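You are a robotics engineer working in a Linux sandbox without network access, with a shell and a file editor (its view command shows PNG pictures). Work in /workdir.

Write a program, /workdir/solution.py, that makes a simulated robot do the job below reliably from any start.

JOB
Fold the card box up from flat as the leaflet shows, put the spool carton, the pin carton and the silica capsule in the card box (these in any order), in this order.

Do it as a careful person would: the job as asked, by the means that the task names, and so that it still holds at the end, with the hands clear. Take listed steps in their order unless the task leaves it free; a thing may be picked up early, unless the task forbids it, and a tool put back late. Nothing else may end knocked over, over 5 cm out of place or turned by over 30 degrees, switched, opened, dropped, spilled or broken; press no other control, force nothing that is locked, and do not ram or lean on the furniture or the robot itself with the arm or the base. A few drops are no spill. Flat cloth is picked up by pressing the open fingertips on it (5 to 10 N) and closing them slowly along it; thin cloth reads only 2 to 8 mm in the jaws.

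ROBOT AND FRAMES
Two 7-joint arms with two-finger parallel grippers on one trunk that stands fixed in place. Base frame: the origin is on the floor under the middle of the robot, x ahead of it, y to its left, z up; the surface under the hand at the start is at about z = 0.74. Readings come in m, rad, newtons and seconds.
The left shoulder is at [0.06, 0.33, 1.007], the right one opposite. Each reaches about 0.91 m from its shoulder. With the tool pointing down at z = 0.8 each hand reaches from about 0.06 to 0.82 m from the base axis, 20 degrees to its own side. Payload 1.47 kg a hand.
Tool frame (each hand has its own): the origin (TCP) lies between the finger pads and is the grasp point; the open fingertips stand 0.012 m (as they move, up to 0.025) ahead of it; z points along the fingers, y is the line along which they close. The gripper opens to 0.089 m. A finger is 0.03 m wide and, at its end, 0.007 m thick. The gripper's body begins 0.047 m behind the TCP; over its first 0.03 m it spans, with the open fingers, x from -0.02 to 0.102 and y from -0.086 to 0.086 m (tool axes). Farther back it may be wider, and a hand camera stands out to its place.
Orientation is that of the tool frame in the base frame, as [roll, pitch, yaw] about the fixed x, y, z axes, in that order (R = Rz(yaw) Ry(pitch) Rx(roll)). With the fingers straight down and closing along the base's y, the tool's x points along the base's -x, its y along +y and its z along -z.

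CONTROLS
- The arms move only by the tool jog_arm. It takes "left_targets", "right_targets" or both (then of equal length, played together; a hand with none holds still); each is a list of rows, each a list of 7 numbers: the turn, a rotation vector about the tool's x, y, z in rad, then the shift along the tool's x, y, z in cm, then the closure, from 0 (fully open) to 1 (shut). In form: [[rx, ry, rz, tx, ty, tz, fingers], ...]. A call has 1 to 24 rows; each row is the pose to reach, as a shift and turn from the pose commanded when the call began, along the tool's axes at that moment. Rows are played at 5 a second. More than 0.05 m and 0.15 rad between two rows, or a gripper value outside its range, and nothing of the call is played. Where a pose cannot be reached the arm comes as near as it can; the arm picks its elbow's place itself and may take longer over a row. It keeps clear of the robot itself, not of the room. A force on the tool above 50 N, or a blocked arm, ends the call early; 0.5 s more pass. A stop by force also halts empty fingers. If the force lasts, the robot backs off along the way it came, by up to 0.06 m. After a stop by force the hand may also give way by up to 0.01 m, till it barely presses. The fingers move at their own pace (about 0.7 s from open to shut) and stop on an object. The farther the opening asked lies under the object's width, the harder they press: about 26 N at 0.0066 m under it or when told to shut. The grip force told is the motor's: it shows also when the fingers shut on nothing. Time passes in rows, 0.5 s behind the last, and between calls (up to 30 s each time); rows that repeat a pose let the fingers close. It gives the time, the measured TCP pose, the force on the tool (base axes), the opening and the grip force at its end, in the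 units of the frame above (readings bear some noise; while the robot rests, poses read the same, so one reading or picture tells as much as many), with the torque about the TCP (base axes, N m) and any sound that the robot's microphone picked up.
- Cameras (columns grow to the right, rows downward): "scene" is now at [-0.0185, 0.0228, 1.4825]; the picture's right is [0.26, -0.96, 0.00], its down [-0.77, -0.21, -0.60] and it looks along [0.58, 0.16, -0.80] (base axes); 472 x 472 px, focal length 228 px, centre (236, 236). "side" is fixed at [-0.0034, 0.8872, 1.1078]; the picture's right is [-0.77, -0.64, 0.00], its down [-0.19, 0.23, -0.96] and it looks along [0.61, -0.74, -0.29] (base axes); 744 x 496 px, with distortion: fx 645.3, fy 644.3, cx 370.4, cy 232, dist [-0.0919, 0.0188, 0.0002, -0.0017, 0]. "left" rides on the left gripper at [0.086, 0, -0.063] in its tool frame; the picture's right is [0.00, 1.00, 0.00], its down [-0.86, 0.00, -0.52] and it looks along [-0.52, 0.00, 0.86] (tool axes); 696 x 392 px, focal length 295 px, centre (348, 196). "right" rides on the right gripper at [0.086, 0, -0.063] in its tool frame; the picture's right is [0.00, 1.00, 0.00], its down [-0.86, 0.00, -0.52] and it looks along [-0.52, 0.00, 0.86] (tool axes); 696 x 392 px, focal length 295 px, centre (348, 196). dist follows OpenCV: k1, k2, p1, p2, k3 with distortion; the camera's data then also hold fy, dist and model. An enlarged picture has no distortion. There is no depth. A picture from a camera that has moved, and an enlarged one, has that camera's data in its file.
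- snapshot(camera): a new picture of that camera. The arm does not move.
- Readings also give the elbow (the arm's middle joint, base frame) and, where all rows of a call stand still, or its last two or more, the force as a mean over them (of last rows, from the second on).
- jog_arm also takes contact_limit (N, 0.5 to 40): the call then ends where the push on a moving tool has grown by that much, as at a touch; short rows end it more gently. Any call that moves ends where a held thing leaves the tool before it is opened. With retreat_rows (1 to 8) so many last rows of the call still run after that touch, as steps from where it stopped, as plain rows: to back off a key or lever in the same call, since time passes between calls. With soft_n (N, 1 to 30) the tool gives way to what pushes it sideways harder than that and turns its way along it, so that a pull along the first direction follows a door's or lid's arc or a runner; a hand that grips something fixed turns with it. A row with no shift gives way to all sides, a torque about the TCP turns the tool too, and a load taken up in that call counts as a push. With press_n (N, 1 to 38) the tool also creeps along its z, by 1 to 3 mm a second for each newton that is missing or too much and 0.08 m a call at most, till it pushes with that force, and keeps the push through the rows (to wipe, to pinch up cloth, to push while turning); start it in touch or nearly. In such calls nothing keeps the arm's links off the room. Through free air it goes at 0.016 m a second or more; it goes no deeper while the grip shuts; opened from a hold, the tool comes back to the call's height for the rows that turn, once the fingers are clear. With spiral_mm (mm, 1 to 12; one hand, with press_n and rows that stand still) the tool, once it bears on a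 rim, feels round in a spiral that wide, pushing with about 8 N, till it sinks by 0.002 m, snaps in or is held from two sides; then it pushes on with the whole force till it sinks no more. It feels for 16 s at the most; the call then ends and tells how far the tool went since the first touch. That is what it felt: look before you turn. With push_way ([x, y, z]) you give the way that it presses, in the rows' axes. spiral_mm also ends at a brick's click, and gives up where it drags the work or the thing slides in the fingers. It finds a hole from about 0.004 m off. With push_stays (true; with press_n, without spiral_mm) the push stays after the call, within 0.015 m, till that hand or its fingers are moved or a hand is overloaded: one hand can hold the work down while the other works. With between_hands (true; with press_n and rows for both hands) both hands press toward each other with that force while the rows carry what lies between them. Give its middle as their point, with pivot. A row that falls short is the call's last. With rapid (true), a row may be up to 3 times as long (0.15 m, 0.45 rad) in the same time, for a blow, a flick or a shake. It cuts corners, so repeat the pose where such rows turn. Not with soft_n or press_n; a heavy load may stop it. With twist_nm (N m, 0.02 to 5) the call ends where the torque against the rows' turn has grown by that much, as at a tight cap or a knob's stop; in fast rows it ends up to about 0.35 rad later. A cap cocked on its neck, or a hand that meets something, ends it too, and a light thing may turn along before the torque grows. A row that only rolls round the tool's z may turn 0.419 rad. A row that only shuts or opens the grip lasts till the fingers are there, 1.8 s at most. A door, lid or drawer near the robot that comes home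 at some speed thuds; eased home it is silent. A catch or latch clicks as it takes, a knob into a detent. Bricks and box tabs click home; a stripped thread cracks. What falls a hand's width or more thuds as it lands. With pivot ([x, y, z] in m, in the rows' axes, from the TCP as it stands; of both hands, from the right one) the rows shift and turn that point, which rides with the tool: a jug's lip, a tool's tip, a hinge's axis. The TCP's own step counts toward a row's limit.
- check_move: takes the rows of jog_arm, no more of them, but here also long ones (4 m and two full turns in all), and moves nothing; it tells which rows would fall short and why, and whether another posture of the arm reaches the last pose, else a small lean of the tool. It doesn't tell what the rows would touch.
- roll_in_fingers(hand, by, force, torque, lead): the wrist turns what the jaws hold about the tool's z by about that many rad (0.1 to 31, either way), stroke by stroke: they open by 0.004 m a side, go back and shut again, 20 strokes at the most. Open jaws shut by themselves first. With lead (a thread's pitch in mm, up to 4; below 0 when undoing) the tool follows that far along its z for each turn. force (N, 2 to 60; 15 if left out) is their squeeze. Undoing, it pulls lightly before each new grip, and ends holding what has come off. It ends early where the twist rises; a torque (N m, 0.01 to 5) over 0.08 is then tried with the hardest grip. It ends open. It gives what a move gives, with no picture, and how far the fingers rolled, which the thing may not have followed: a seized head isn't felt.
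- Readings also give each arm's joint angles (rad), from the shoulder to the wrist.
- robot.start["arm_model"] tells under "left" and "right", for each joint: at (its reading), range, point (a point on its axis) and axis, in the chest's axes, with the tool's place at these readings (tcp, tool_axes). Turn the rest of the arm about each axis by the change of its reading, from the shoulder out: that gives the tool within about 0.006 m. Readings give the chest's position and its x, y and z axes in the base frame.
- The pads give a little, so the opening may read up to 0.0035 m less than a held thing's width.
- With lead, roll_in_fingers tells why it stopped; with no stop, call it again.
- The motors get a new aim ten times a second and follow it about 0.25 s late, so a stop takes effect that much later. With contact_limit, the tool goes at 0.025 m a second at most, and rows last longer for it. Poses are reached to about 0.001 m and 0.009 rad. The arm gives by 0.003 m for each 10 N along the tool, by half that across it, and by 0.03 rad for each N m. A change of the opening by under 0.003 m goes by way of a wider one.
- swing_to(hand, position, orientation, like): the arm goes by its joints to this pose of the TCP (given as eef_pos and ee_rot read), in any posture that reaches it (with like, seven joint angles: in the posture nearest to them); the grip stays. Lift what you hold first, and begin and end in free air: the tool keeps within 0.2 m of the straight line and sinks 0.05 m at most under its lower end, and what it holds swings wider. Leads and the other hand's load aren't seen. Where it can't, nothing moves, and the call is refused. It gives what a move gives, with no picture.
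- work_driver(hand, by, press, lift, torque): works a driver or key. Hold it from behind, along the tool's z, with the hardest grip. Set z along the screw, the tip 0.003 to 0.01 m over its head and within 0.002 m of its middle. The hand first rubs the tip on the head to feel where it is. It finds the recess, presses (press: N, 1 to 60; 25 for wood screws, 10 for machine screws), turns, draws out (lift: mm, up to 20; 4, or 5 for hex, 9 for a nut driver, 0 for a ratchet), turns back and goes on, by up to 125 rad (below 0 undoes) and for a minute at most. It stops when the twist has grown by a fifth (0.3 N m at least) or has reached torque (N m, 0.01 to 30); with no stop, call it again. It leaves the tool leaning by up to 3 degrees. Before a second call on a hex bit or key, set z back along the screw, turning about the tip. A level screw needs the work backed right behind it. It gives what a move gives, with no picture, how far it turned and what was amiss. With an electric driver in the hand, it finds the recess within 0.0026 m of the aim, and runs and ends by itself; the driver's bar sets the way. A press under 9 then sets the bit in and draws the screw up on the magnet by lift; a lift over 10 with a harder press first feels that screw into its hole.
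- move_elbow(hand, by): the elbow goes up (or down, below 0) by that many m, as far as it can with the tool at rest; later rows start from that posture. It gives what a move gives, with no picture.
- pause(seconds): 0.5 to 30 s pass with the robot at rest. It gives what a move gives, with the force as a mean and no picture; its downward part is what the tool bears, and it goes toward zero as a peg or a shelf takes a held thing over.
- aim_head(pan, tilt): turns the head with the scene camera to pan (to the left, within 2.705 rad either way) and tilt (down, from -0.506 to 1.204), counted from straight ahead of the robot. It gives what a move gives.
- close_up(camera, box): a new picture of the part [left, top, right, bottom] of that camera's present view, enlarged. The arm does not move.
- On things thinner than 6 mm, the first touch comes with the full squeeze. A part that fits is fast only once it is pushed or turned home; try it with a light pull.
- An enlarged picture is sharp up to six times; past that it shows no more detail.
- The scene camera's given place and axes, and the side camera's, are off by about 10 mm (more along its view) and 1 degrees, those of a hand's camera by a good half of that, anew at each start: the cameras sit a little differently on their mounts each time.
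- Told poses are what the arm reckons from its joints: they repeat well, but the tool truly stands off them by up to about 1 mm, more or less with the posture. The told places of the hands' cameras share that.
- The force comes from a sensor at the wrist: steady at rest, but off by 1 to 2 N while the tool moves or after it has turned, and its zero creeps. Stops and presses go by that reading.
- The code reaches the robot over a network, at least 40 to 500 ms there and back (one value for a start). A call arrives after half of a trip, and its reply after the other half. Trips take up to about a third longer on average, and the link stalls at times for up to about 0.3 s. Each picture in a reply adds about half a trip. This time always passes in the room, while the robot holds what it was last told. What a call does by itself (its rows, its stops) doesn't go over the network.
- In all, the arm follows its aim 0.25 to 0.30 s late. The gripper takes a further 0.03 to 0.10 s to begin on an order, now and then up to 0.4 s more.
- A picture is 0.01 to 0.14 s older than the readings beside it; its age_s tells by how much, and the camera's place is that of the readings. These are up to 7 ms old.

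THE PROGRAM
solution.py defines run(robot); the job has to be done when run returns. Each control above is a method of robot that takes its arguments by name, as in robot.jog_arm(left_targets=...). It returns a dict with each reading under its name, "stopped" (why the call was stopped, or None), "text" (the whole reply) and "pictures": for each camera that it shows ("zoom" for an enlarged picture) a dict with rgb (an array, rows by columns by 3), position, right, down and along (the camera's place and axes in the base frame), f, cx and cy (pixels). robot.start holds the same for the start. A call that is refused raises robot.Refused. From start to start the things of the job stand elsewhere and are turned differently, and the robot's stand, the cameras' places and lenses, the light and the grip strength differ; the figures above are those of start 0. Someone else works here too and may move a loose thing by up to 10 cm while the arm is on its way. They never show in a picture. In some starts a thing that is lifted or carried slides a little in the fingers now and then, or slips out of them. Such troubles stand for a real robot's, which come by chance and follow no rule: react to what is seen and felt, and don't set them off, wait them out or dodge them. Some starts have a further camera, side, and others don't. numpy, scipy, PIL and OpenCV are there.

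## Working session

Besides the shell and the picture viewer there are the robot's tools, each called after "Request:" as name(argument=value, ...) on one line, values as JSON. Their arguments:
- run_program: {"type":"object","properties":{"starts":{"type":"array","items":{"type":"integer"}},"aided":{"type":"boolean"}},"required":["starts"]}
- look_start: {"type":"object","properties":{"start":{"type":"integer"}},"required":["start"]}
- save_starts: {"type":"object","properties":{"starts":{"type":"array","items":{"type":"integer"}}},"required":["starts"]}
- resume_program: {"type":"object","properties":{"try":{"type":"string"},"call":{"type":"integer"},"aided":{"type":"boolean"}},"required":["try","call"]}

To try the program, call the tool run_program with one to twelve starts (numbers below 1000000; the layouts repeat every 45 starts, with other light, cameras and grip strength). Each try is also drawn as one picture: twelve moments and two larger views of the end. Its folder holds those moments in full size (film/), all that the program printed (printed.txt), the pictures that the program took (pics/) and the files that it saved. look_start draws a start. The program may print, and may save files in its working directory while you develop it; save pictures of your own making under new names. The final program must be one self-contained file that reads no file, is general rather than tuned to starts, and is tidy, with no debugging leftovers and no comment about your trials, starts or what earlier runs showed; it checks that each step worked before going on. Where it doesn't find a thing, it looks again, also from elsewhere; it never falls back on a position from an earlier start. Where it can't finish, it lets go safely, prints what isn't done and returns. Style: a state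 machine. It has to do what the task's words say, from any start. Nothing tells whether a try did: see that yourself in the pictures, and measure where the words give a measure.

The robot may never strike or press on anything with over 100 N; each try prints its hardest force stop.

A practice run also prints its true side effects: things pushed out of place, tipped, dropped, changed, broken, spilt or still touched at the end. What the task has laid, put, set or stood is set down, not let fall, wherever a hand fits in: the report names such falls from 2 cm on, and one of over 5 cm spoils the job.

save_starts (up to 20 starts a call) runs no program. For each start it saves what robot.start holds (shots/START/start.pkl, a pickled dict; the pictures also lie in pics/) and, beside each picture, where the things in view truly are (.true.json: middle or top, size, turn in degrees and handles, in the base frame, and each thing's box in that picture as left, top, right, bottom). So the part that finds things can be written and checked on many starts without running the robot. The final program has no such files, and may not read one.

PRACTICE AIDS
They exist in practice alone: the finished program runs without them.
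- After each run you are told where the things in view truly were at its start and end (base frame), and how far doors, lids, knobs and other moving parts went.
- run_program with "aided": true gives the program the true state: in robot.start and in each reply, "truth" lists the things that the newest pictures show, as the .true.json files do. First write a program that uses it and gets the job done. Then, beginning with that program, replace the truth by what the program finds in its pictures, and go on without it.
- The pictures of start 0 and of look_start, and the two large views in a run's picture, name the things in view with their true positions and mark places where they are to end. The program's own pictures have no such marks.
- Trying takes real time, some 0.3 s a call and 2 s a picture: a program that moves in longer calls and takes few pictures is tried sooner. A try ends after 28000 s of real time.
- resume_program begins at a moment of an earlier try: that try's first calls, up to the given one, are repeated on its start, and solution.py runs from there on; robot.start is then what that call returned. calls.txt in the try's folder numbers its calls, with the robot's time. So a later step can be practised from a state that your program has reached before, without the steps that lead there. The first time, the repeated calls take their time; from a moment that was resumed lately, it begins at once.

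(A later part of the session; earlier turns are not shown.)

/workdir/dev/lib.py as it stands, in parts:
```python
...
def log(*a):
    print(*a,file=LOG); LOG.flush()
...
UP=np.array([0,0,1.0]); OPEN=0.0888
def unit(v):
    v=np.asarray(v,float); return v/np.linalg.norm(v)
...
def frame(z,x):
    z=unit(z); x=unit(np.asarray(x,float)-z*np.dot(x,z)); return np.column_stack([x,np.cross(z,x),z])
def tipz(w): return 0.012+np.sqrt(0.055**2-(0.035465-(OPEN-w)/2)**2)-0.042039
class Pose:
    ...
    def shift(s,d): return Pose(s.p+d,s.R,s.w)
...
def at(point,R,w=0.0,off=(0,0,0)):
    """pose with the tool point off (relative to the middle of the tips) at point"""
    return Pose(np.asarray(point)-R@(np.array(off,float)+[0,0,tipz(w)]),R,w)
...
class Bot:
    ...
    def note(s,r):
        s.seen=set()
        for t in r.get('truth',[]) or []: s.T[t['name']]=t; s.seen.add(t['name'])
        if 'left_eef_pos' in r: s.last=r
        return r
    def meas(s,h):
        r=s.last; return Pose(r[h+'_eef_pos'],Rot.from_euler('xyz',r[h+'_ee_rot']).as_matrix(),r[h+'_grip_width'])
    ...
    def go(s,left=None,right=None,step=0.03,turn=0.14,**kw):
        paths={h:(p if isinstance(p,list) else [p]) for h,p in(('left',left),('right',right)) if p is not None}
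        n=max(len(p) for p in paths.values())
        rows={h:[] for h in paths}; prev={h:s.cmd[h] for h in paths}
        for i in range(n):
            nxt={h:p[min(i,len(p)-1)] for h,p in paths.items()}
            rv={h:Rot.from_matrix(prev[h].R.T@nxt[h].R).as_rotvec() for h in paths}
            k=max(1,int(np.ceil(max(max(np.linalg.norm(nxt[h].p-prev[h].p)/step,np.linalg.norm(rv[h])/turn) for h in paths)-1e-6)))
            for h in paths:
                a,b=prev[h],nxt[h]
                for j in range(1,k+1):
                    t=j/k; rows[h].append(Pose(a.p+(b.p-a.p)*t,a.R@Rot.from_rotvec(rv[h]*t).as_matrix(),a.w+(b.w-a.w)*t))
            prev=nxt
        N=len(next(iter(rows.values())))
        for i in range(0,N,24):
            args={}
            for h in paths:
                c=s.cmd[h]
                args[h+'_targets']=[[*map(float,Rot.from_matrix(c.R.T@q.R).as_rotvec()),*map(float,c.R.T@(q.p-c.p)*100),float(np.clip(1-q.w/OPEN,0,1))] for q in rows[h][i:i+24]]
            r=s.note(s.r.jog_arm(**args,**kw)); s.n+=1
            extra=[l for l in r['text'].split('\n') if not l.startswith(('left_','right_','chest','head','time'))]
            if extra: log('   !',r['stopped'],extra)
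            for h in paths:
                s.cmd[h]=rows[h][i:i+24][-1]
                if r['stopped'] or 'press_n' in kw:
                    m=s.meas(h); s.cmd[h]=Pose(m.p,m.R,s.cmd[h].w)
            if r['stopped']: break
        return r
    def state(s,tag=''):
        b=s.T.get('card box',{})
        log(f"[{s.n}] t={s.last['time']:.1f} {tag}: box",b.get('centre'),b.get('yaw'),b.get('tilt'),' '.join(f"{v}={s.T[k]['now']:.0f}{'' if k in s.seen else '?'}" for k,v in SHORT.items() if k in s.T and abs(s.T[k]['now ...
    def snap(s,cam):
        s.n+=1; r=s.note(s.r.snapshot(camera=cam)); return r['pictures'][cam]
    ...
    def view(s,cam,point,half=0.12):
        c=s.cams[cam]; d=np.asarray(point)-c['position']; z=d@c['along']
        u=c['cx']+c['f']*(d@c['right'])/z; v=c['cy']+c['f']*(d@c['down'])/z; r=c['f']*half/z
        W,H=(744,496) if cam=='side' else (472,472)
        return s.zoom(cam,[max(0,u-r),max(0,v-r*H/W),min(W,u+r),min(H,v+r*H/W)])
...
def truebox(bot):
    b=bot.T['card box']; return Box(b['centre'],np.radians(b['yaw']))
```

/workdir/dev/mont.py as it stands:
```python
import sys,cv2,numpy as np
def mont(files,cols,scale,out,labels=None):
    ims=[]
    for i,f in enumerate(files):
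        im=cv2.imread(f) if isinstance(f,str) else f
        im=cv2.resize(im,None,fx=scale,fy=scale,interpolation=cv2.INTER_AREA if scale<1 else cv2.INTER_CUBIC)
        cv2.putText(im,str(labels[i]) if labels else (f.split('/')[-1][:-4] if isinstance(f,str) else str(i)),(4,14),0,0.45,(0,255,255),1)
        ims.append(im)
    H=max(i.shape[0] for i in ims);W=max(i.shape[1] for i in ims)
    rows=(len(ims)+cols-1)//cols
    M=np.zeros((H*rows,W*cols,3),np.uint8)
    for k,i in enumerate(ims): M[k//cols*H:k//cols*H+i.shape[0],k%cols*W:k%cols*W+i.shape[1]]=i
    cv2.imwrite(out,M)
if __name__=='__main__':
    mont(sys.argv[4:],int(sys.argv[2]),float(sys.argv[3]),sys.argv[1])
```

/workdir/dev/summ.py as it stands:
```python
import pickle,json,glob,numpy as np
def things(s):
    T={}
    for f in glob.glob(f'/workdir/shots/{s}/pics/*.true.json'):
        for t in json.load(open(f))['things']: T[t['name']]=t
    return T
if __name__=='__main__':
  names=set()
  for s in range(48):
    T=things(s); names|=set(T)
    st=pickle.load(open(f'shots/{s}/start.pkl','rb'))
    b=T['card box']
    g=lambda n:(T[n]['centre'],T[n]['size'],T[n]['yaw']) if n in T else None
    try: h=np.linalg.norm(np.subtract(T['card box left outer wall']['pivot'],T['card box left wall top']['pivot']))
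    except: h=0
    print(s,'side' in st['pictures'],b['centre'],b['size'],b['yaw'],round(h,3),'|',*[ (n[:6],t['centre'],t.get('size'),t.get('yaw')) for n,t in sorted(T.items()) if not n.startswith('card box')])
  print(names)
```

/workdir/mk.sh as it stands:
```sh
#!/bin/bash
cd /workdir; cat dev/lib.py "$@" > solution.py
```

View /workdir/dev/m.png

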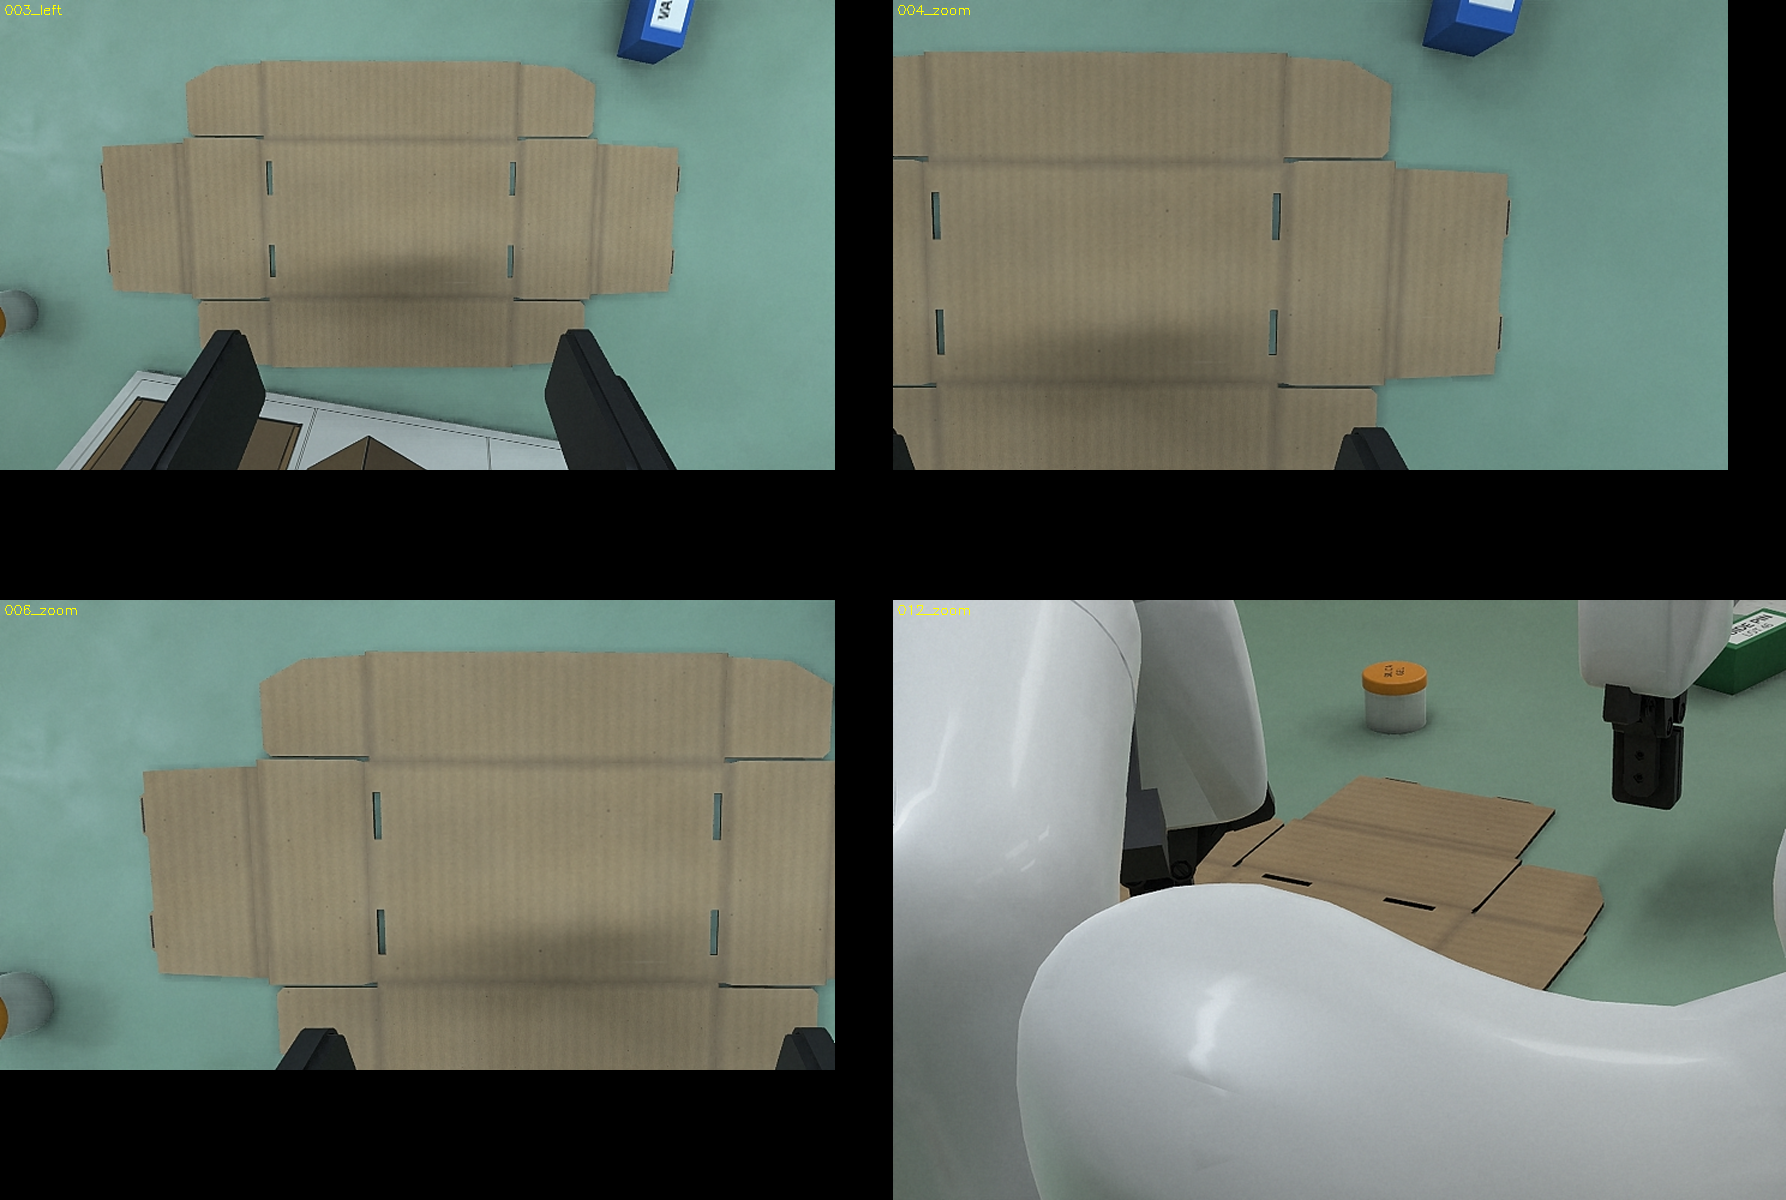

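```bash
cd /workdir; grep '!' runs/005_start11/log.txt; cat > dev/rect.py <<'E'
import json,cv2,numpy as np,sys
sys.path.insert(0,'/workdir/dev')
from summ import things
# average true geometry over the starts
import collections
A=collections.defaultdict(list)
for s in range(45):
    T=things(s); c=np.array(T['card box']['centre'])
    try: u=np.subtract(T['card box right inner wall']['centre'],T['card box left inner wall']['centre'])
    except KeyError: continue
    u/=np.linalg.norm(u); v=np.cross([0,0,1],u)
    for n,t in T.items():
        if 'pivot' in t:
            k=n.replace('left ','').replace('right ','').replace('front ','').replace('back ','')
            for key in('pivot','centre','handles'):
                if key in t:
                    d=np.ravel(t[key])-c; A[k,key].append([abs(d@u),abs(d@v)])
for k in sorted(A): print(k,np.round(np.mean(A[k],0)*1000,2))
T=things(11); c=np.array(T['card box']['centre']);u=np.subtract(T['card box right inner wall']['centre'],T['card box left inner wall']['centre']);u/=np.linalg.norm(u); v=np.cross([0,0,1],u)
f='/workdir/runs/005_start11/pics/004_zoom'
cam={k:np.array(x) for k,x in json.load(open(f+'.json')).items()}; im=cv2.imread(f+'.png')
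S=6
U,V=np.meshgrid(np.arange(80*S,260*S)/S/1000,np.arange(-70*S,140*S)/S/1000)
P=c*[1,1,0]+[0,0,0.743]+U[...,None]*u+V[...,None]*v-cam['position']
z=P@cam['along']; x=cam['cx']+cam['f']*(P@cam['right'])/z; y=cam['cy']+cam['f']*(P@cam['down'])/z
o=cv2.remap(im,x.astype('f')-.5,y.astype('f')-.5,cv2.INTER_CUBIC)
for k in range(80,260,10):
    cv2.putText(o,str(k),((k-80)*S,12),0,0.4,(0,0,0))
    for j in range(-70,140,10):
        cv2.circle(o,((k-80)*S,(j+70)*S),1,(0,0,255),-1)
        if k==80: cv2.putText(o,str(j),(2,(j+70)*S),0,0.4,(0,0,0))
cv2.imwrite('/workdir/dev/m.png',o)
E
python3 dev/rect.py
```

```text
   ! None ["right joints allow a turn about the tool's z of: [6.283, -1.047]"]
   ! None ['left hand out of reach, approached as far as the arm can: row 7 (row 7: the arm is stretched; short by 0.011 m and 0.017 rad)', "left joints allow a turn about the tool's z of: [0.349, -5.934]"]
   ! None ['left hand out of reach, approached as far as the arm can: row 10 (row 10: joint 7 at its end (1 is at the shoulder); short by 0.012 m and 0.105 rad)', "left joints allow a turn about the tool's z of: [0.0, -6.109]", "right joints allow a turn about the tool's z of: [5.411, -1.222]"]
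   ! None ["left joints allow a turn about the tool's z of: [0.0, -6.109]"]
   ! None ["right joints allow a turn about the tool's z of: [5.411, -1.222]"]
   ! None ["right joints allow a turn about the tool's z of: [5.411, -1.222]"]
('card box ear', 'centre') [134.83  96.71]
('card box ear', 'handles') [159.36  92.73]
('card box ear', 'pivot') [104.91  98.74]
('card box inner wall', 'centre') [2.0918e+02 2.0000e-01]
('card box inner wall', 'handles') [232.41   0.38]
('card box inner wall', 'pivot') [178.1    0.34]
('card box outer wall', 'centre') [139.98   0.36]
('card box outer wall', 'pivot') [108.28   0.34]
('card box wall', 'centre') [ 0.33 98.19]
('card box wall', 'pivot') [ 0.38 66.57]
('card box wall top', 'centre') [174.82   0.36]
('card box wall top', 'pivot') [171.34   0.32]
```

View /workdir/dev/m.png

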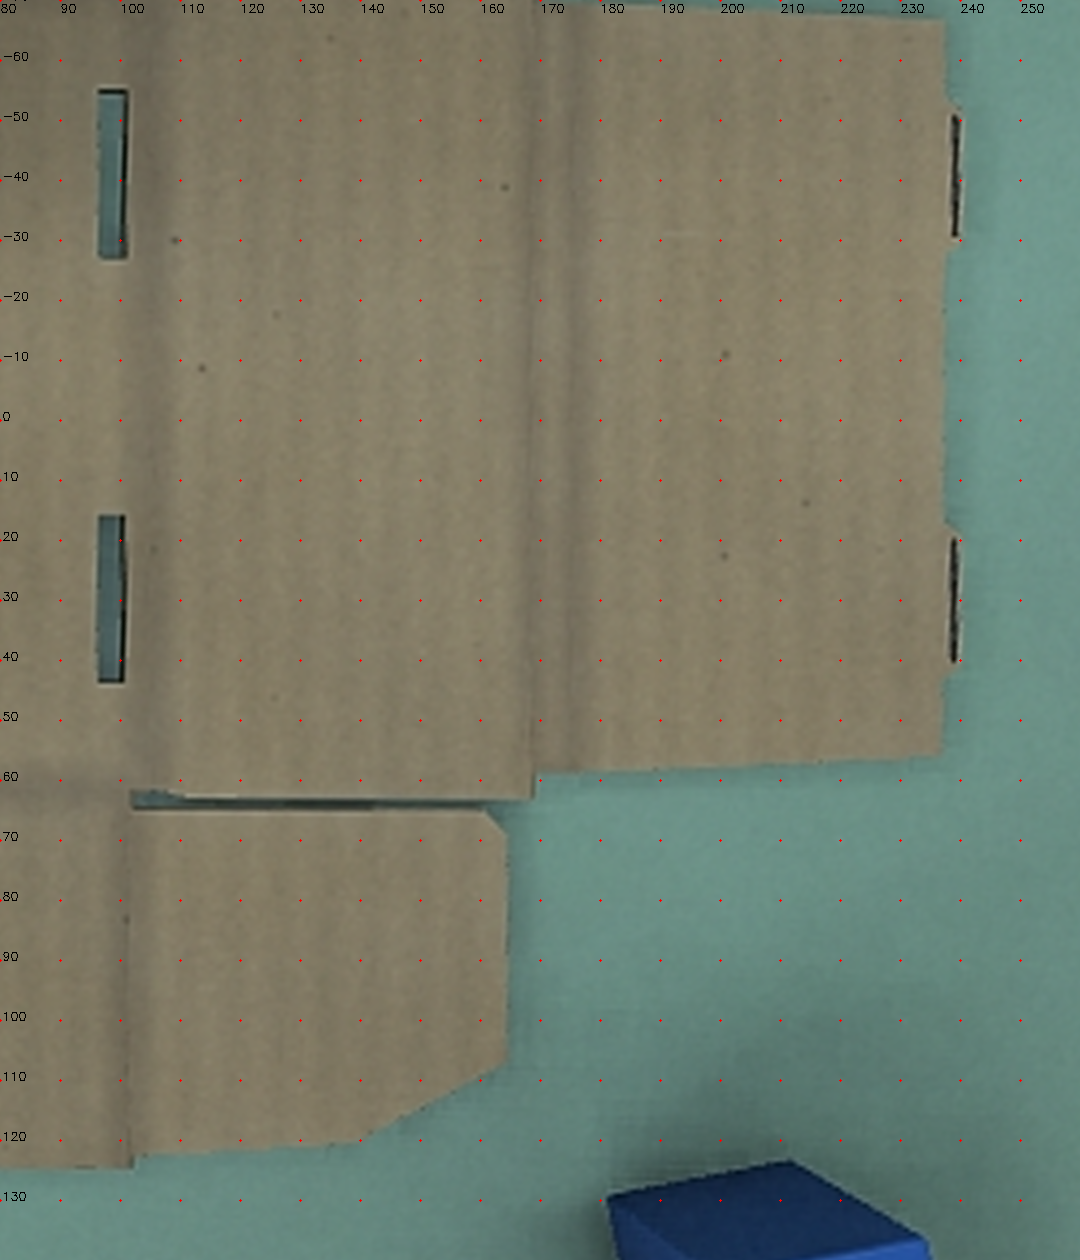

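```bash
cd /workdir; cat > dev/top.py <<'E'
import pickle,cv2,numpy as np,sys
sys.path.insert(0,'/workdir/dev')
from summ import things
from mont import mont
S=250
ims=[]
for s in range(45):
    cam=pickle.load(open(f'shots/{s}/start.pkl','rb'))['pictures']['scene']
    Y,X=np.meshgrid(0.75-np.arange(int(1.45*S))/S,1.05-np.arange(int(0.9*S))/S)
    P=np.stack([X,Y,0*X+0.74],-1)-cam['position']
    z=P@cam['along']; x=cam['cx']+cam['f']*(P@cam['right'])/z; y=cam['cy']+cam['f']*(P@cam['down'])/z
    o=cv2.remap(cam['rgb'][...,::-1].copy(),x.astype('f')-.5,y.astype('f')-.5,cv2.INTER_CUBIC)
    px=lambda x,y:(int((0.75-y)*S),int((1.05-x)*S))
    cv2.rectangle(o,px(0.5-.13,.243),px(0.5+.13,-.243),(0,0,255),1)
    T=things(s)
    for n in('spool carton','pin carton','silica capsule'): cv2.circle(o,px(*T[n]['centre'][:2]),3,(255,0,255),-1)
    ims.append(o)
mont(ims,5,1,'dev/m.png')
E
python3 dev/top.py
```

```text
(no output)
```

View /workdir/dev/m.png

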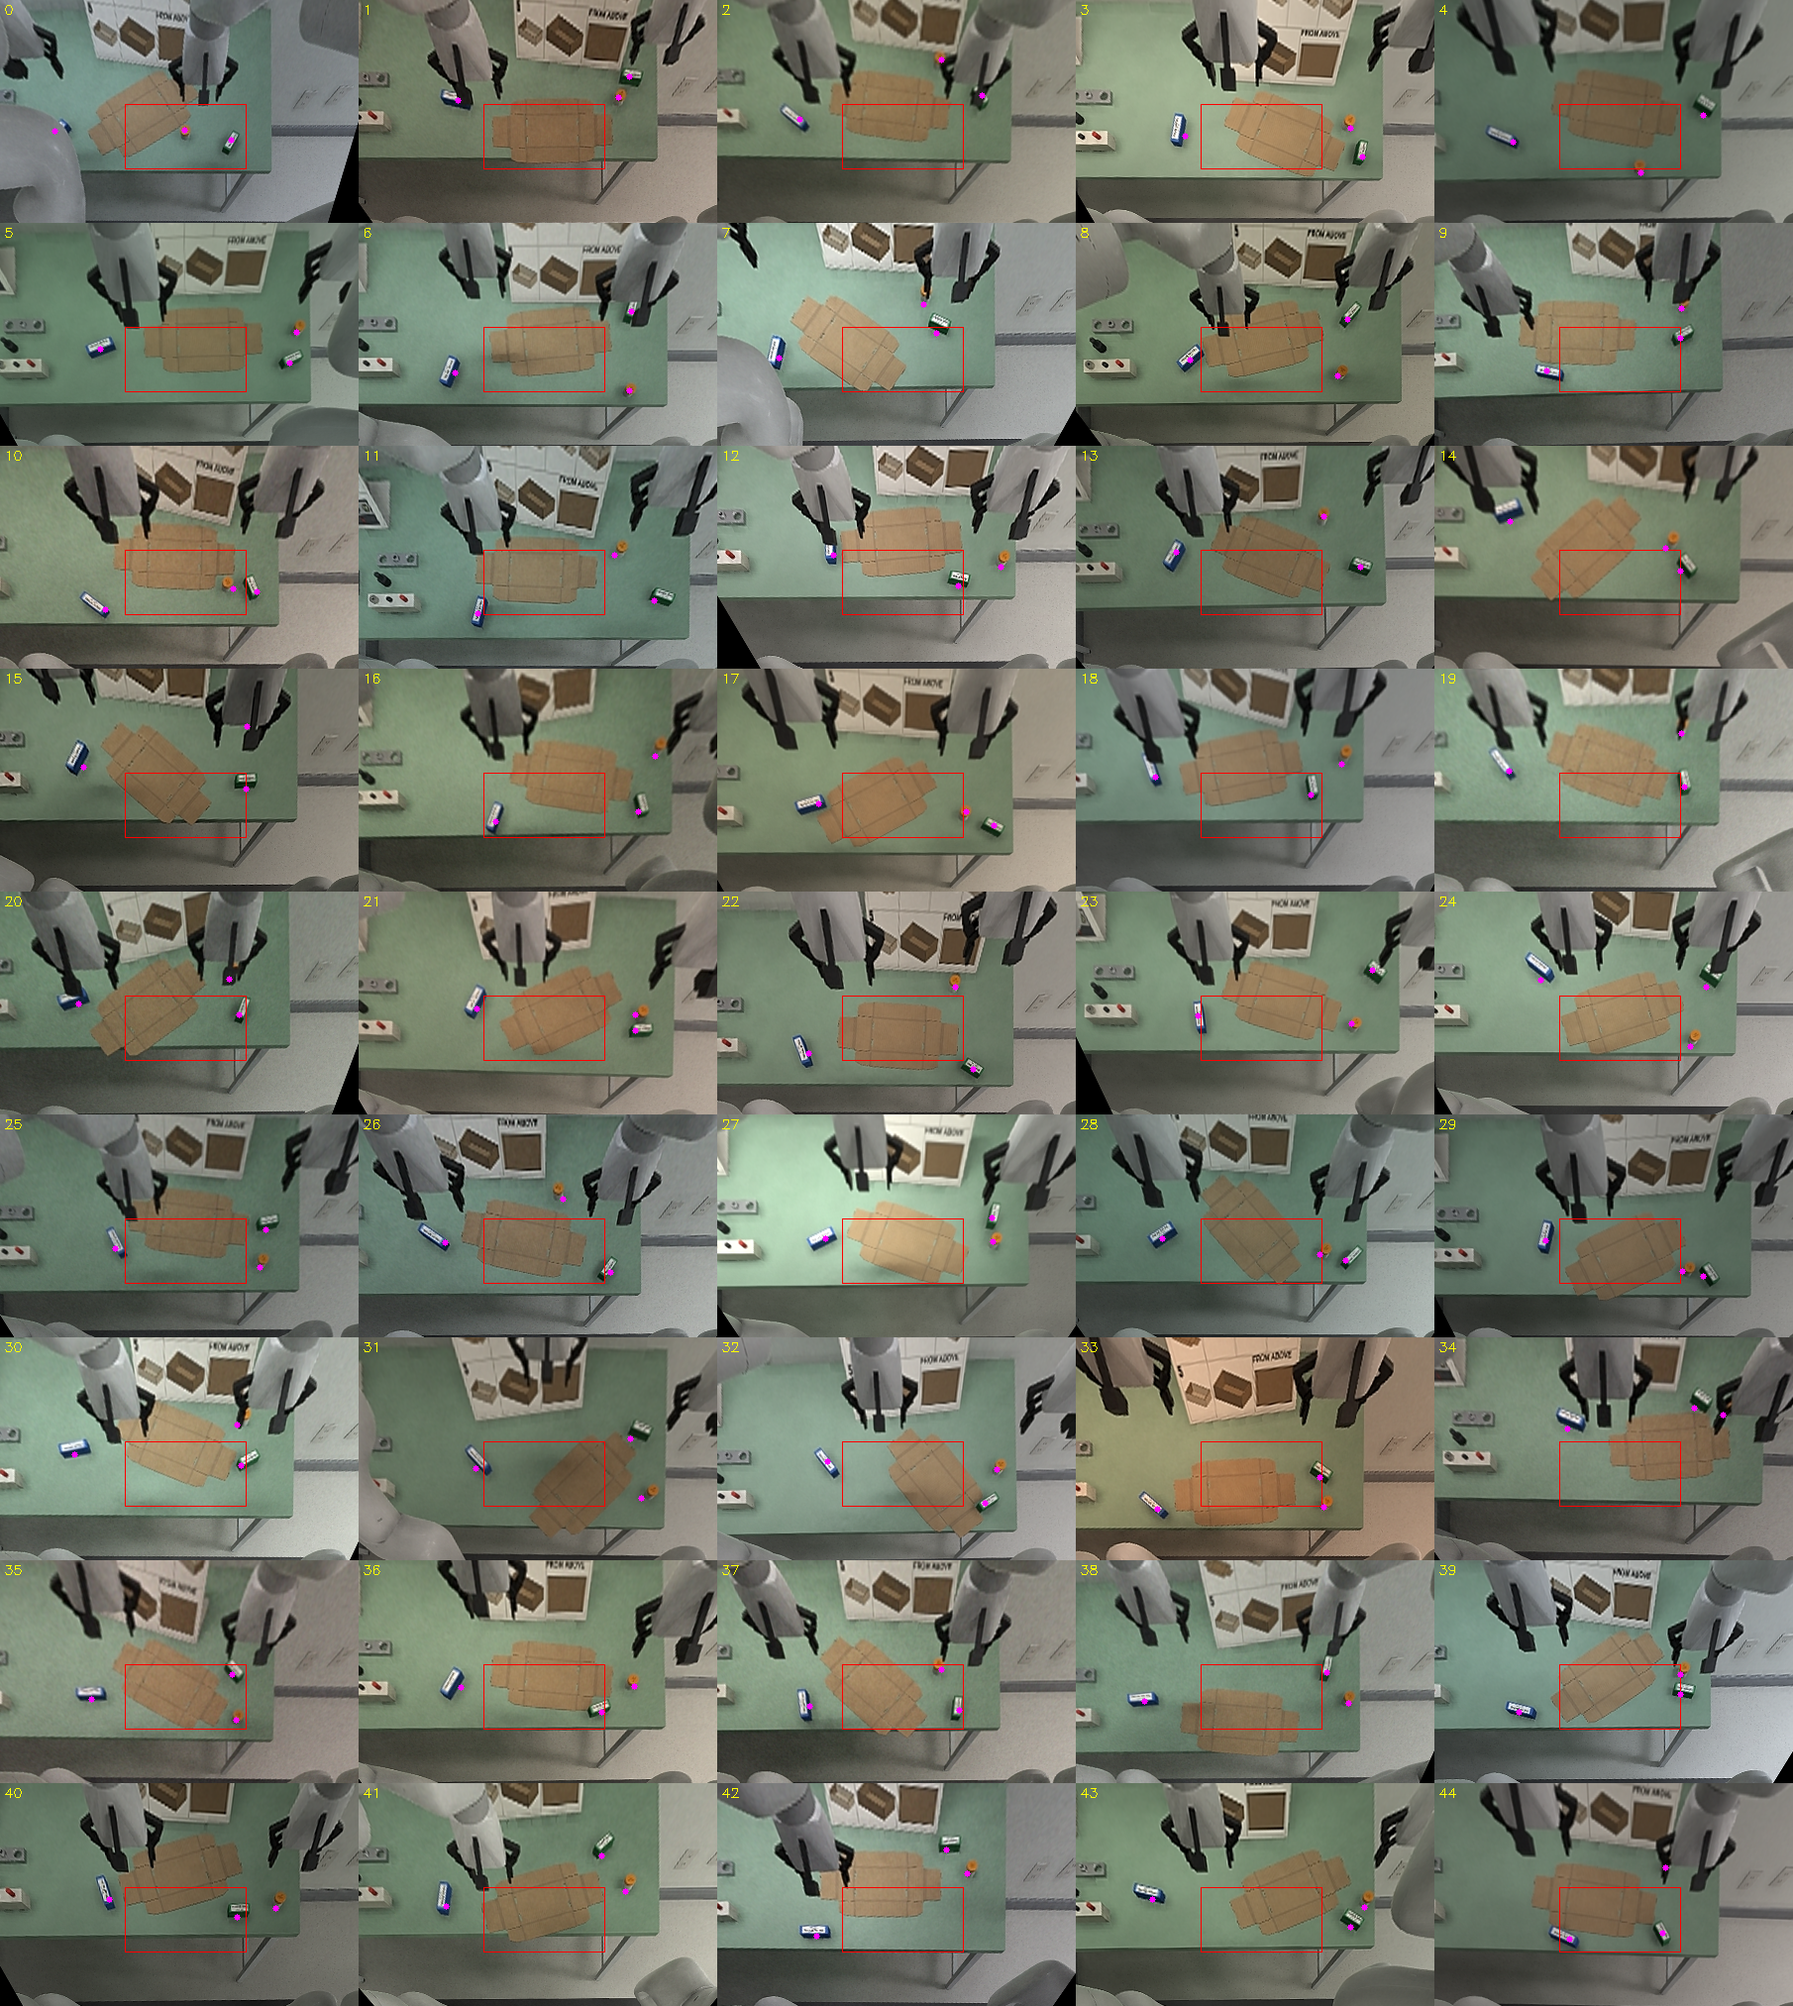

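```bash
cd /workdir; cat >> dev/lib.py <<'E'
class Arm:
    def __init__(s,start,h):
        m=start['arm_model'][h]; s.q0=np.array(m['at']); s.lim=np.array(m['range']); s.pt=np.array(m['point']); s.ax=np.array([unit(a) for a in m['axis']])
        s.tcp=np.array(m['tcp']); s.R0=Rot.from_matrix(np.array(m['tool_axes']).T).as_matrix(); s.o=np.array(start['chest position'])
    def fk(s,q):
        R=np.eye(3); t=s.o.copy(); P=[];A=[]
        Rs=Rot.from_rotvec(s.ax*(np.asarray(q)-s.q0)[:,None]).as_matrix()
        for i in range(7):
            P.append(R@s.pt[i]+t); A.append(R@s.ax[i]); t=t+R@(s.pt[i]-Rs[i]@s.pt[i]); R=R@Rs[i]
        return R@s.tcp+t,R@s.R0,np.array(P),np.array(A)
    def ik(s,pose,q,pref=None,n=60):
        q=np.array(q,float)
        for i in range(n):
            p,R,P,A=s.fk(q); e=np.r_[pose.p-p,0.3*Rot.from_matrix(pose.R@R.T).as_rotvec()]
            J=np.vstack([np.cross(A,p-P).T,0.3*A.T]); Ji=J.T@np.linalg.inv(J@J.T+1e-4*np.eye(6)); d=Ji@e
            if pref is not None and i<n-10: d+=(np.eye(7)-Ji@J)@(0.3*np.nan_to_num(pref-q))
            q=np.clip(q+d*min(1,0.3/(np.abs(d).max()+1e-9)),s.lim[:,0],s.lim[:,1])
        return q,np.linalg.norm(e)
E
cat > dev/k.py <<'E'
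import os;os.chdir('/tmp')
exec(open('/workdir/dev/lib.py').read())
for s in range(0,45,3):
    st=pickle.load(open(f'/workdir/shots/{s}/start.pkl','rb'))
    print(s,st['left_eef_pos'],np.round(st['left_joint angles'],1),st['right_eef_pos'],np.round(st['right_joint angles'],1),st['left_ee_rot'][2],st['chest position'],np.round(st['pictures']['side']['position'],2),st['pictures']['left']['f'],st['pictures']['scene']['f'])
for h in('left','right'):
    a=Arm(st,h); p,R,P,A=a.fk(np.zeros(7)); print(p,R,P,A,sep='\n')
E
python3 dev/k.py; for g in egl osmesa; do MUJOCO_GL=$g python3 -c "
import mujoco
m=mujoco.MjModel.from_xml_string('<mujoco><worldbody><geom size=\"1\"/></worldbody></mujoco>');r=mujoco.Renderer(m,100,100);print('ok')" 2>&1 | tail -1; done
```

```text
0 [0.4987, 0.3951, 1.0199] [-1.6 -0.4  1.2  2.   0.4  1.3  2.6] [0.4613, -0.0367, 0.9905] [ 0.4  0.1  0.2  1.9 -0.   1.2 -2.5] 3.14 [-0.0, -0.0001, 1.007] [-0.    0.89  1.11] 294.9 227.5
3 [0.3897, 0.0407, 1.0824] [ 0.7 -0.1  0.   1.9  0.   1.4 -2.4] [0.4554, -0.3269, 1.0527] [ 1.1 -0.5 -0.9  2.1 -0.4  1.4 -2.8] -3.138 [-0.0001, -0.0001, 1.0071] [0.22 0.73 1.21] 294.9 225.1
6 [0.5358, 0.1555, 0.9729] [ 0.1  0.1  0.2  1.9 -0.   1.1 -2.8] [0.4176, -0.1998, 1.0334] [ 1.4 -0.5 -0.8  2.2 -0.4  1.4 -2.4] 3.14 [0.0001, -0.0001, 1.0071] [0.01 1.22 1.12] 294.9 221.5
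9 [0.4453, 0.3036, 0.9965] [ 0.9 -0.4 -0.7  2.3 -0.3  1.2 -2.8] [0.4484, -0.1136, 1.0571] [ 0.6 -0.1 -0.1  1.9 -0.   1.3 -2.6] -3.141 [-0.0001, -0.0, 1.007] [ 0.09 -0.61  1.19] 294.9 218.4
12 [0.4372, 0.1504, 1.0191] [ 0.7 -0.2 -0.2  2.1 -0.   1.2 -2.7] [0.4043, -0.2245, 1.0689] [ 1.4 -0.6 -0.8  2.1 -0.4  1.5 -2.4] 3.14 [0.0, 0.0001, 1.0069] [0.04 0.6  1.1 ] 294.9 236.2
15 [0.589, 0.2829, 1.0064] [ 2.1 -0.6 -1.7  1.7 -0.6  1.4 -2.6] [0.4438, -0.1307, 1.0432] [ 1.  -0.2 -0.4  2.  -0.1  1.3 -2.6] 3.14 [0.0, 0.0, 1.0069] [0.51 0.88 1.27] 294.9 205.9
18 [0.4128, 0.2094, 1.0458] [ 0.7 -0.4 -0.3  2.2 -0.1  1.3 -2.7] [0.4394, -0.1459, 1.0679] [ 1.5 -0.3 -0.9  2.  -0.3  1.4 -2.5] 3.14 [-0.0, 0.0, 1.007] [0.55 0.97 1.17] 294.9 213.7
21 [0.4592, 0.0566, 0.9997] [ 0.5  0.   0.1  1.9 -0.   1.2 -2.5] [0.3739, -0.2728, 1.0825] [ 1.3 -0.8 -0.7  2.2 -0.5  1.6 -2.4] 3.141 [-0.0001, 0.0, 1.007] [ 0.33 -0.83  1.25] 294.9 213.7
24 [0.4504, 0.1069, 1.023] [ 0.5 -0.1  0.   2.   0.   1.3 -2.6] [0.4251, -0.1842, 1.0528] [ 1.4 -0.5 -0.9  2.1 -0.4  1.4 -2.4] 3.141 [0.0, -0.0, 1.0072] [-0.    0.66  1.18] 294.9 241.0
27 [0.499, 0.0825, 1.0172] [ 0.1  0.1  0.4  1.8 -0.   1.3 -2.6] [0.3985, -0.2353, 1.0794] [ 1.3 -0.7 -0.8  2.1 -0.4  1.6 -2.4] 3.142 [0.0, 0.0001, 1.007] [0.14 0.68 1.26] 294.9 237.0
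30 [0.4291, 0.1726, 1.0017] [ 0.7 -0.3 -0.3  2.2 -0.1  1.2 -2.7] [0.4324, -0.1646, 1.021] [ 1.4 -0.4 -0.9  2.1 -0.3  1.3 -2.4] 3.14 [0.0001, -0.0001, 1.007] [0.16 0.85 1.14] 294.9 210.5
33 [0.3897, 0.2494, 1.0822] [ 1.  -0.6 -0.6  2.1 -0.3  1.5 -2.6] [0.3672, -0.134, 1.0826] [ 1.1 -0.4 -0.4  2.1 -0.2  1.5 -2.4] -3.142 [-0.0, -0.0003, 1.0072] [-0.06  0.82  1.25] 294.9 196.5
36 [0.4902, 0.1055, 1.0525] [ 0.2  0.   0.2  1.8 -0.   1.3 -2.7] [0.3768, -0.2678, 1.0757] [ 1.3 -0.8 -0.7  2.2 -0.5  1.6 -2.4] -3.141 [0.0, 0.0, 1.0071] [ 0.23 -1.15  1.24] 294.9 207.2
39 [0.4227, 0.1889, 1.0681] [ 0.7 -0.3 -0.3  2.1 -0.1  1.4 -2.7] [0.4226, -0.1874, 1.0058] [ 1.4 -0.5 -0.9  2.2 -0.4  1.3 -2.4] 3.14 [0.0001, 0.0001, 1.0071] [0.44 0.95 1.21] 294.9 222.0
42 [0.4151, 0.2044, 1.0188] [ 0.7 -0.4 -0.3  2.2 -0.1  1.3 -2.7] [0.4549, -0.6623, 0.9973] [-0.6  0.1 -0.1  1.8  0.   1.2  2.4] 3.142 [-0.0, -0.0001, 1.0068] [0.45 0.86 1.22] 294.9 204.2
[-0.041   0.3299  1.8891]
[[-1.     -0.      0.    ]
 [ 0.     -1.      0.0001]
 [ 0.      0.0001  1.    ]]
[[ 0.06    0.3299  1.0068]
 [ 0.06    0.3299  1.0068]
 [ 0.0601  0.3299  1.2998]
 [ 0.1125  0.3299  1.2998]
 [ 0.035   0.3299  1.6423]
 [ 0.035   0.3299  1.6423]
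 [-0.041   0.3299  1.7393]]
[[ 0.      0.     -1.    ]
 [-0.      1.      0.    ]
 [-0.0001 -0.     -1.    ]
 [-0.      1.      0.    ]
 [-0.     -0.     -1.    ]
 [ 0.      1.     -0.0001]
 [-0.     -0.0001 -1.    ]]
[-0.0412 -0.3302  1.8891]
[[-1.     -0.0001 -0.0001]
 [ 0.0001 -1.      0.    ]
 [-0.0001  0.      1.    ]]
[[ 0.06   -0.3301  1.0068]
 [ 0.06   -0.3301  1.0068]
 [ 0.06   -0.3301  1.2998]
 [ 0.1125 -0.3301  1.2998]
 [ 0.0349 -0.3302  1.6423]
 [ 0.0349 -0.3302  1.6423]
 [-0.0411 -0.3301  1.7393]]
[[ 0.      0.      1.    ]
 [ 0.      1.      0.    ]
 [-0.      0.      1.    ]
 [ 0.0001  1.     -0.    ]
 [-0.0001 -0.      1.    ]
 [ 0.0001  1.     -0.    ]
 [-0.0001  0.      1.    ]]
AttributeError: 'NoneType' object has no attribute 'eglQueryString'
AttributeError: 'NoneType' object has no attribute 'glGetError'
```

```bash
cd /workdir; python3 - <<'E'
s=open('dev/lib.py').read()
s=s.replace("if not l.startswith(('left_','right_','chest','head','time'))]","if not l.startswith(('left_','right_','chest','head','time')) and 'joints allow' not in l]")
s=s.replace("            if r['stopped']: break\n","            if 'out of reach' in r['text']: s.state('FAIL'); raise SystemError('reach')\n            if r['stopped']: break\n")
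s=s.replace("    def state(s,tag=''):","""    def swing(s,h,pose,q7=-2.0):
        a=Arm(s.r.start if 'arm_model' in s.r.start else MODEL,h); n=np.nan
        q,e=a.ik(pose,[0.5,0,0,2,0,1.2,q7],np.array([n,n,0,n,n,n,n]))
        r=s.note(s.r.swing_to(hand=h,position=pose.p.tolist(),orientation=Rot.from_matrix(pose.R).as_euler('xyz').tolist(),like=q.tolist())); s.n+=1
        log('swing',h,q,e,r[h+'_joint angles'],r['stopped']); s.cmd[h]=Pose(pose.p,pose.R,s.cmd[h].w)
    def state(s,tag=''):""")
open('dev/lib.py','w').write(s)
E
cat > dev/e1.py <<'E'
def run(robot):
    bot=Bot(robot); bot.cams=robot.start['pictures']; B=truebox(bot); bot.state('start')
    RL=frame(-UP-0.35*B.u,B.u); RR=frame(-UP,-B.v)
    bot.swing('left',at(B.P(0.1,0,0.15),RL,0)); bot.swing('right',at(B.P(-0.06,-0.15,0.15),RR,0))
    bot.go(left=at(B.P(0.085,-0.0,0.015),RL,0,(0.015,0,0)),right=at(B.P(-0.03,-0.155,0.015),RR,0)); bot.state('above')
    r=bot.go(left=bot.cmd['left'].shift(-UP*0.02),step=0.002,contact_limit=8); bot.state('touch L'); log(bot.meas('left').p)
    r=bot.go(left=[bot.cmd['left']]*4,press_n=20,push_way=(RL.T@-UP).tolist(),push_stays=True); bot.state('press L'); log(bot.meas('left').p)
    r=bot.go(right=bot.cmd['right'].shift(-UP*0.02),step=0.002,contact_limit=3); bot.state('touch R'); log(bot.meas('right').p,tipz(0))
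    r=bot.go(right=bot.cmd['right'].shift(UP*0.001)); bot.state('up 1'); log(bot.cmd['right'].p,bot.meas('right').p)
    r=bot.go(right=bot.cmd['right'].shift(B.v*0.02),step=0.001,contact_limit=3); bot.state('touch edge'); log((bot.meas('right').p-B.c)@B.v)
    bot.view('side',B.P(0,-0.05,0.05),0.2)
    c=bot.cmd['right']
    for a in (3,6,10,15,20,30,40):
        t=np.radians(a)
        bot.go(right=c.shift(UP*0.063*np.sin(t)+B.v*0.063*(1-np.cos(t))),step=0.003); bot.snap('scene'); bot.state(f'lift {a}')
    bot.view('side',B.P(0,-0.05,0.05),0.2); bot.snap('right')
    bot.go(right=bot.cmd['right'].shift(-B.v*0.03)); bot.snap('scene'); bot.state('release')
E
./mk.sh dev/e1.py
```

```text
(no output)
```

Request:
run_program(starts=[22], aided=true)

```text
start 22: the program ran to its end; ended at 28 s after 27 calls; force stops 0; side effects: sample box is still touched; picture: runs/006_start22/film.png
truly, at the start (base frame, m): card box middle [0.469, 0.007, 0.741], turned -94.0 degrees; spool carton middle [0.396, 0.38, 0.756], turned 110.0 degrees; card box inside top [0.473, 0.007, 0.743], turned -94.0 degrees; pin carton middle [0.333, -0.285, 0.756], turned -33.0 degrees; silica capsule middle [0.664, -0.213, 0.757], turned 74.0 degrees; card box left front ear middle [0.38, 0.148, 0.741], turned to 0.0 degrees (shut 90.0, open 0.0); card box right inner wall middle [0.456, -0.201, 0.741], turned to 0.0 degrees (shut 90.0, open 0.0); card box right wall top middle [0.458, -0.167, 0.741], turned to 0.0 degrees (shut 90.0, open 0.0); card box right outer wall middle [0.46, -0.132, 0.741], turned to 0.0 degrees (shut 90.0, open 0.0); card box front wall middle [0.371, 0.013, 0.741], turned to 0.0 degrees (shut 90.0, open 0.0); card box right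 front ear middle [0.364, -0.121, 0.741], turned to 0.0 degrees (shut 90.0, open 0.0); card box left outer wall middle [0.477, 0.147, 0.741], turned to 0.0 degrees (shut 90.0, open 0.0); card box left wall top middle [0.479, 0.182, 0.741], turned to 0.0 degrees (shut 90.0, open 0.0); card box left inner wall middle [0.482, 0.216, 0.741], turned to 0.0 degrees (shut 90.0, open 0.0); card box right back ear middle [0.557, -0.133, 0.741], turned to 0.0 degrees (shut 90.0, open 0.0); card box left back ear middle [0.574, 0.136, 0.741], turned to 0.0 degrees (shut 90.0, open 0.0)
truly, at the end (base frame, m): card box middle [0.47, 0.007, 0.741], turned -93.0 degrees; spool carton middle [0.396, 0.38, 0.756], turned 110.0 degrees; card box inside top [0.474, 0.007, 0.743], turned -93.0 degrees; pin carton middle [0.333, -0.285, 0.756], turned -33.0 degrees; silica capsule middle [0.664, -0.213, 0.757], turned 74.0 degrees; card box left outer wall middle [0.478, 0.147, 0.741], turned to 0.0 degrees (shut 90.0, open 0.0); card box front wall middle [0.372, 0.013, 0.741], turned to 0.0 degrees (shut 90.0, open 0.0); card box left wall top middle [0.48, 0.181, 0.742], turned to -0.0 degrees (shut 90.0, open 0.0); card box left back ear middle [0.574, 0.136, 0.741], turned to 0.0 degrees (shut 90.0, open 0.0); card box left front ear middle [0.381, 0.147, 0.742], turned to 0.0 degrees (shut 90.0, open 0.0); card box back wall middle [0.568, 0.001, 0.741], turned to 0.0 degrees (shut 90.0, open 0.0); card box left inner wall middle [0.482, 0.216, 0.742], turned to -0.0 degrees (shut 90.0, open 0.0); card box right front ear middle [0.365, -0.122, 0.742], turned to 0.0 degrees (shut 90.0, open 0.0); card box right outer wall middle [0.461, -0.133, 0.741], turned to -0.0 degrees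 (shut 90.0, open 0.0); card box right wall top middle [0.459, -0.168, 0.742], turned to -0.0 degrees (shut 90.0, open 0.0); card box right back ear middle [0.558, -0.133, 0.742], turned to -0.0 degrees (shut 90.0, open 0.0)
truly, parts that move: card box left front ear turns from 90 (shut) to 0 (open) degrees: 0 at the start, 0 to 0 on the way, 0 at the end; card box right inner wall turns from 90 (shut) to 0 (open) degrees: 0 at the start, 0 to 0 on the way, -0 at the end; card box right wall top turns from 90 (shut) to 0 (open) degrees: 0 at the start, 0 to 0 on the way, -0 at the end; card box right outer wall turns from 90 (shut) to 0 (open) degrees: 0 at the start, 0 to 0 on the way, -0 at the end; card box front wall turns from 90 (shut) to 0 (open) degrees: 0 at the start, 0 to 0 on the way, 0 at the end; card box right front ear turns from 90 (shut) to 0 (open) degrees: 0 at the start, 0 to 0 on the way, 0 at the end; card box left outer wall turns from 90 (shut) to 0 (open) degrees: 0 at the start, 0 to 0 on the way, 0 at the end; card box left wall top turns from 90 (shut) to 0 (open) degrees: 0 at the start, 0 to 0 on the way, -0 at the end
```

```bash
cd /workdir; cat > last.sh <<'E'
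#!/bin/bash
# usage: last.sh [cols scale pattern]
cd /workdir; d=$(ls -d runs/* | sort -V | tail -1); echo $d; cat $d/log.txt | cut -c1-260
f=$(ls $d/pics/*.png | grep -v '/000_' | grep -E "${3:-zoom|left|right}")
[ -n "$f" ] && python3 dev/mont.py dev/m.png ${1:-2} ${2:-0.9} $f
E
chmod +x last.sh; ./last.sh
```

```text
runs/006_start22
[0] t=0.0 start: box [0.469, 0.007, 0.741] -94.0 0  FL [0. 0. 0.] FR [0. 0. 0.]
swing left [ 0.4343  0.0038 -0.0773  2.2428  0.4359  0.8441 -3.0543] 0.4963510040057205 [-0.38, 0.691, 1.056, 1.599, 2.803, -1.021, -0.969] None
swing right [ 0.8444 -0.2178  0.0001  2.4316  0.0001  0.9278 -2.2273] 2.982608602958968e-16 [0.843, -0.216, 0.003, 2.429, -0.003, 0.93, -2.225] None
[3] t=7.4 above: box [0.469, 0.007, 0.741] -94.0 0  FL [-2.3  2.7  1.3] FR [ 0.3 -0.1  0.1]
   ! stopped in row 10 (left hand): the force on the tool changed by as much as was asked; the commanded pose now lies on the row's line, as far along as the tool got ["stopped in row 10 (left hand): the force on the tool changed by as much as was asked; the c
[4] t=10.0 touch L: box [0.469, 0.007, 0.741] -94.0 0  FL [-0.1  0.4  1.4] FR [ 0.1 -0.2  0. ]
[0.4747 0.0853 0.7709]
[5] t=11.4 press L: box [0.469, 0.007, 0.741] -94.0 0  FL [-4.8  3.9 20.7] FR [ 0.1  0.  -0.2]
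[0.4748 0.0851 0.7701]
   ! stopped in row 9 (right hand): the force on the tool changed by as much as was asked; the commanded pose now lies on the row's line, as far along as the tool got ["stopped in row 9 (right hand): the force on the tool changed by as much as was asked; the c
[6] t=13.8 touch R: box [0.469, 0.007, 0.741] -94.0 0  FL [-4.6  3.7 20.8] FR [0.3 0.  0.3]
[ 0.3119 -0.0121  0.7643] 0.024230381560876472
[7] t=14.6 up 1: box [0.469, 0.007, 0.741] -94.0 0  FL [-4.4  3.6 20.7] FR [ 0.4 -0.4 -0.1]
[ 0.3119 -0.0121  0.7653] [ 0.3116 -0.012   0.7653]
   ! stopped in row 14 (right hand): the force on the tool changed by as much as was asked; the commanded pose now lies on the row's line, as far along as the tool got ["stopped in row 14 (right hand): the force on the tool changed by as much as was asked; the
[8] t=18.1 touch edge: box [0.469, 0.007, 0.741] -93.0 0  FL [-3.8  3.4 20.3] FR [0.  0.4 0.1]
-0.14484776029320767
[11] t=19.2 lift 3: box [0.469, 0.007, 0.741] -93.0 0  FL [-3.8  3.1 20.5] FR [-0.2  0.2 -0.1]
[13] t=20.3 lift 6: box [0.469, 0.007, 0.741] -93.0 0  FL [-4.   3.3 20.5] FR [-0.4  0.   0. ]
[15] t=21.4 lift 10: box [0.47, 0.007, 0.741] -93.0 0  FL [-3.7  3.3 20.4] FR [-0.5  0.3  0.3]
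[17] t=22.4 lift 15: box [0.47, 0.007, 0.741] -93.0 0  FL [-3.7  3.1 20.5] FR [0.1 0.4 0.5]
[19] t=23.5 lift 20: box [0.47, 0.007, 0.741] -93.0 0  FL [-3.8  3.2 20.2] FR [-0.1  0.4  0.5]
[21] t=25.0 lift 30: box [0.47, 0.007, 0.741] -93.0 0  FL [-3.8  2.8 20.4] FR [ 0.   0.5 -0.3]
[23] t=26.5 lift 40: box [0.47, 0.007, 0.741] -93.0 0  FL [-3.5  3.  20.5] FR [-0.1  0.3  0.6]
[27] t=27.6 release: box [0.47, 0.007, 0.741] -93.0 0  FL [-3.4  3.3 20.3] FR [-0.1  0.6  0.5]
```

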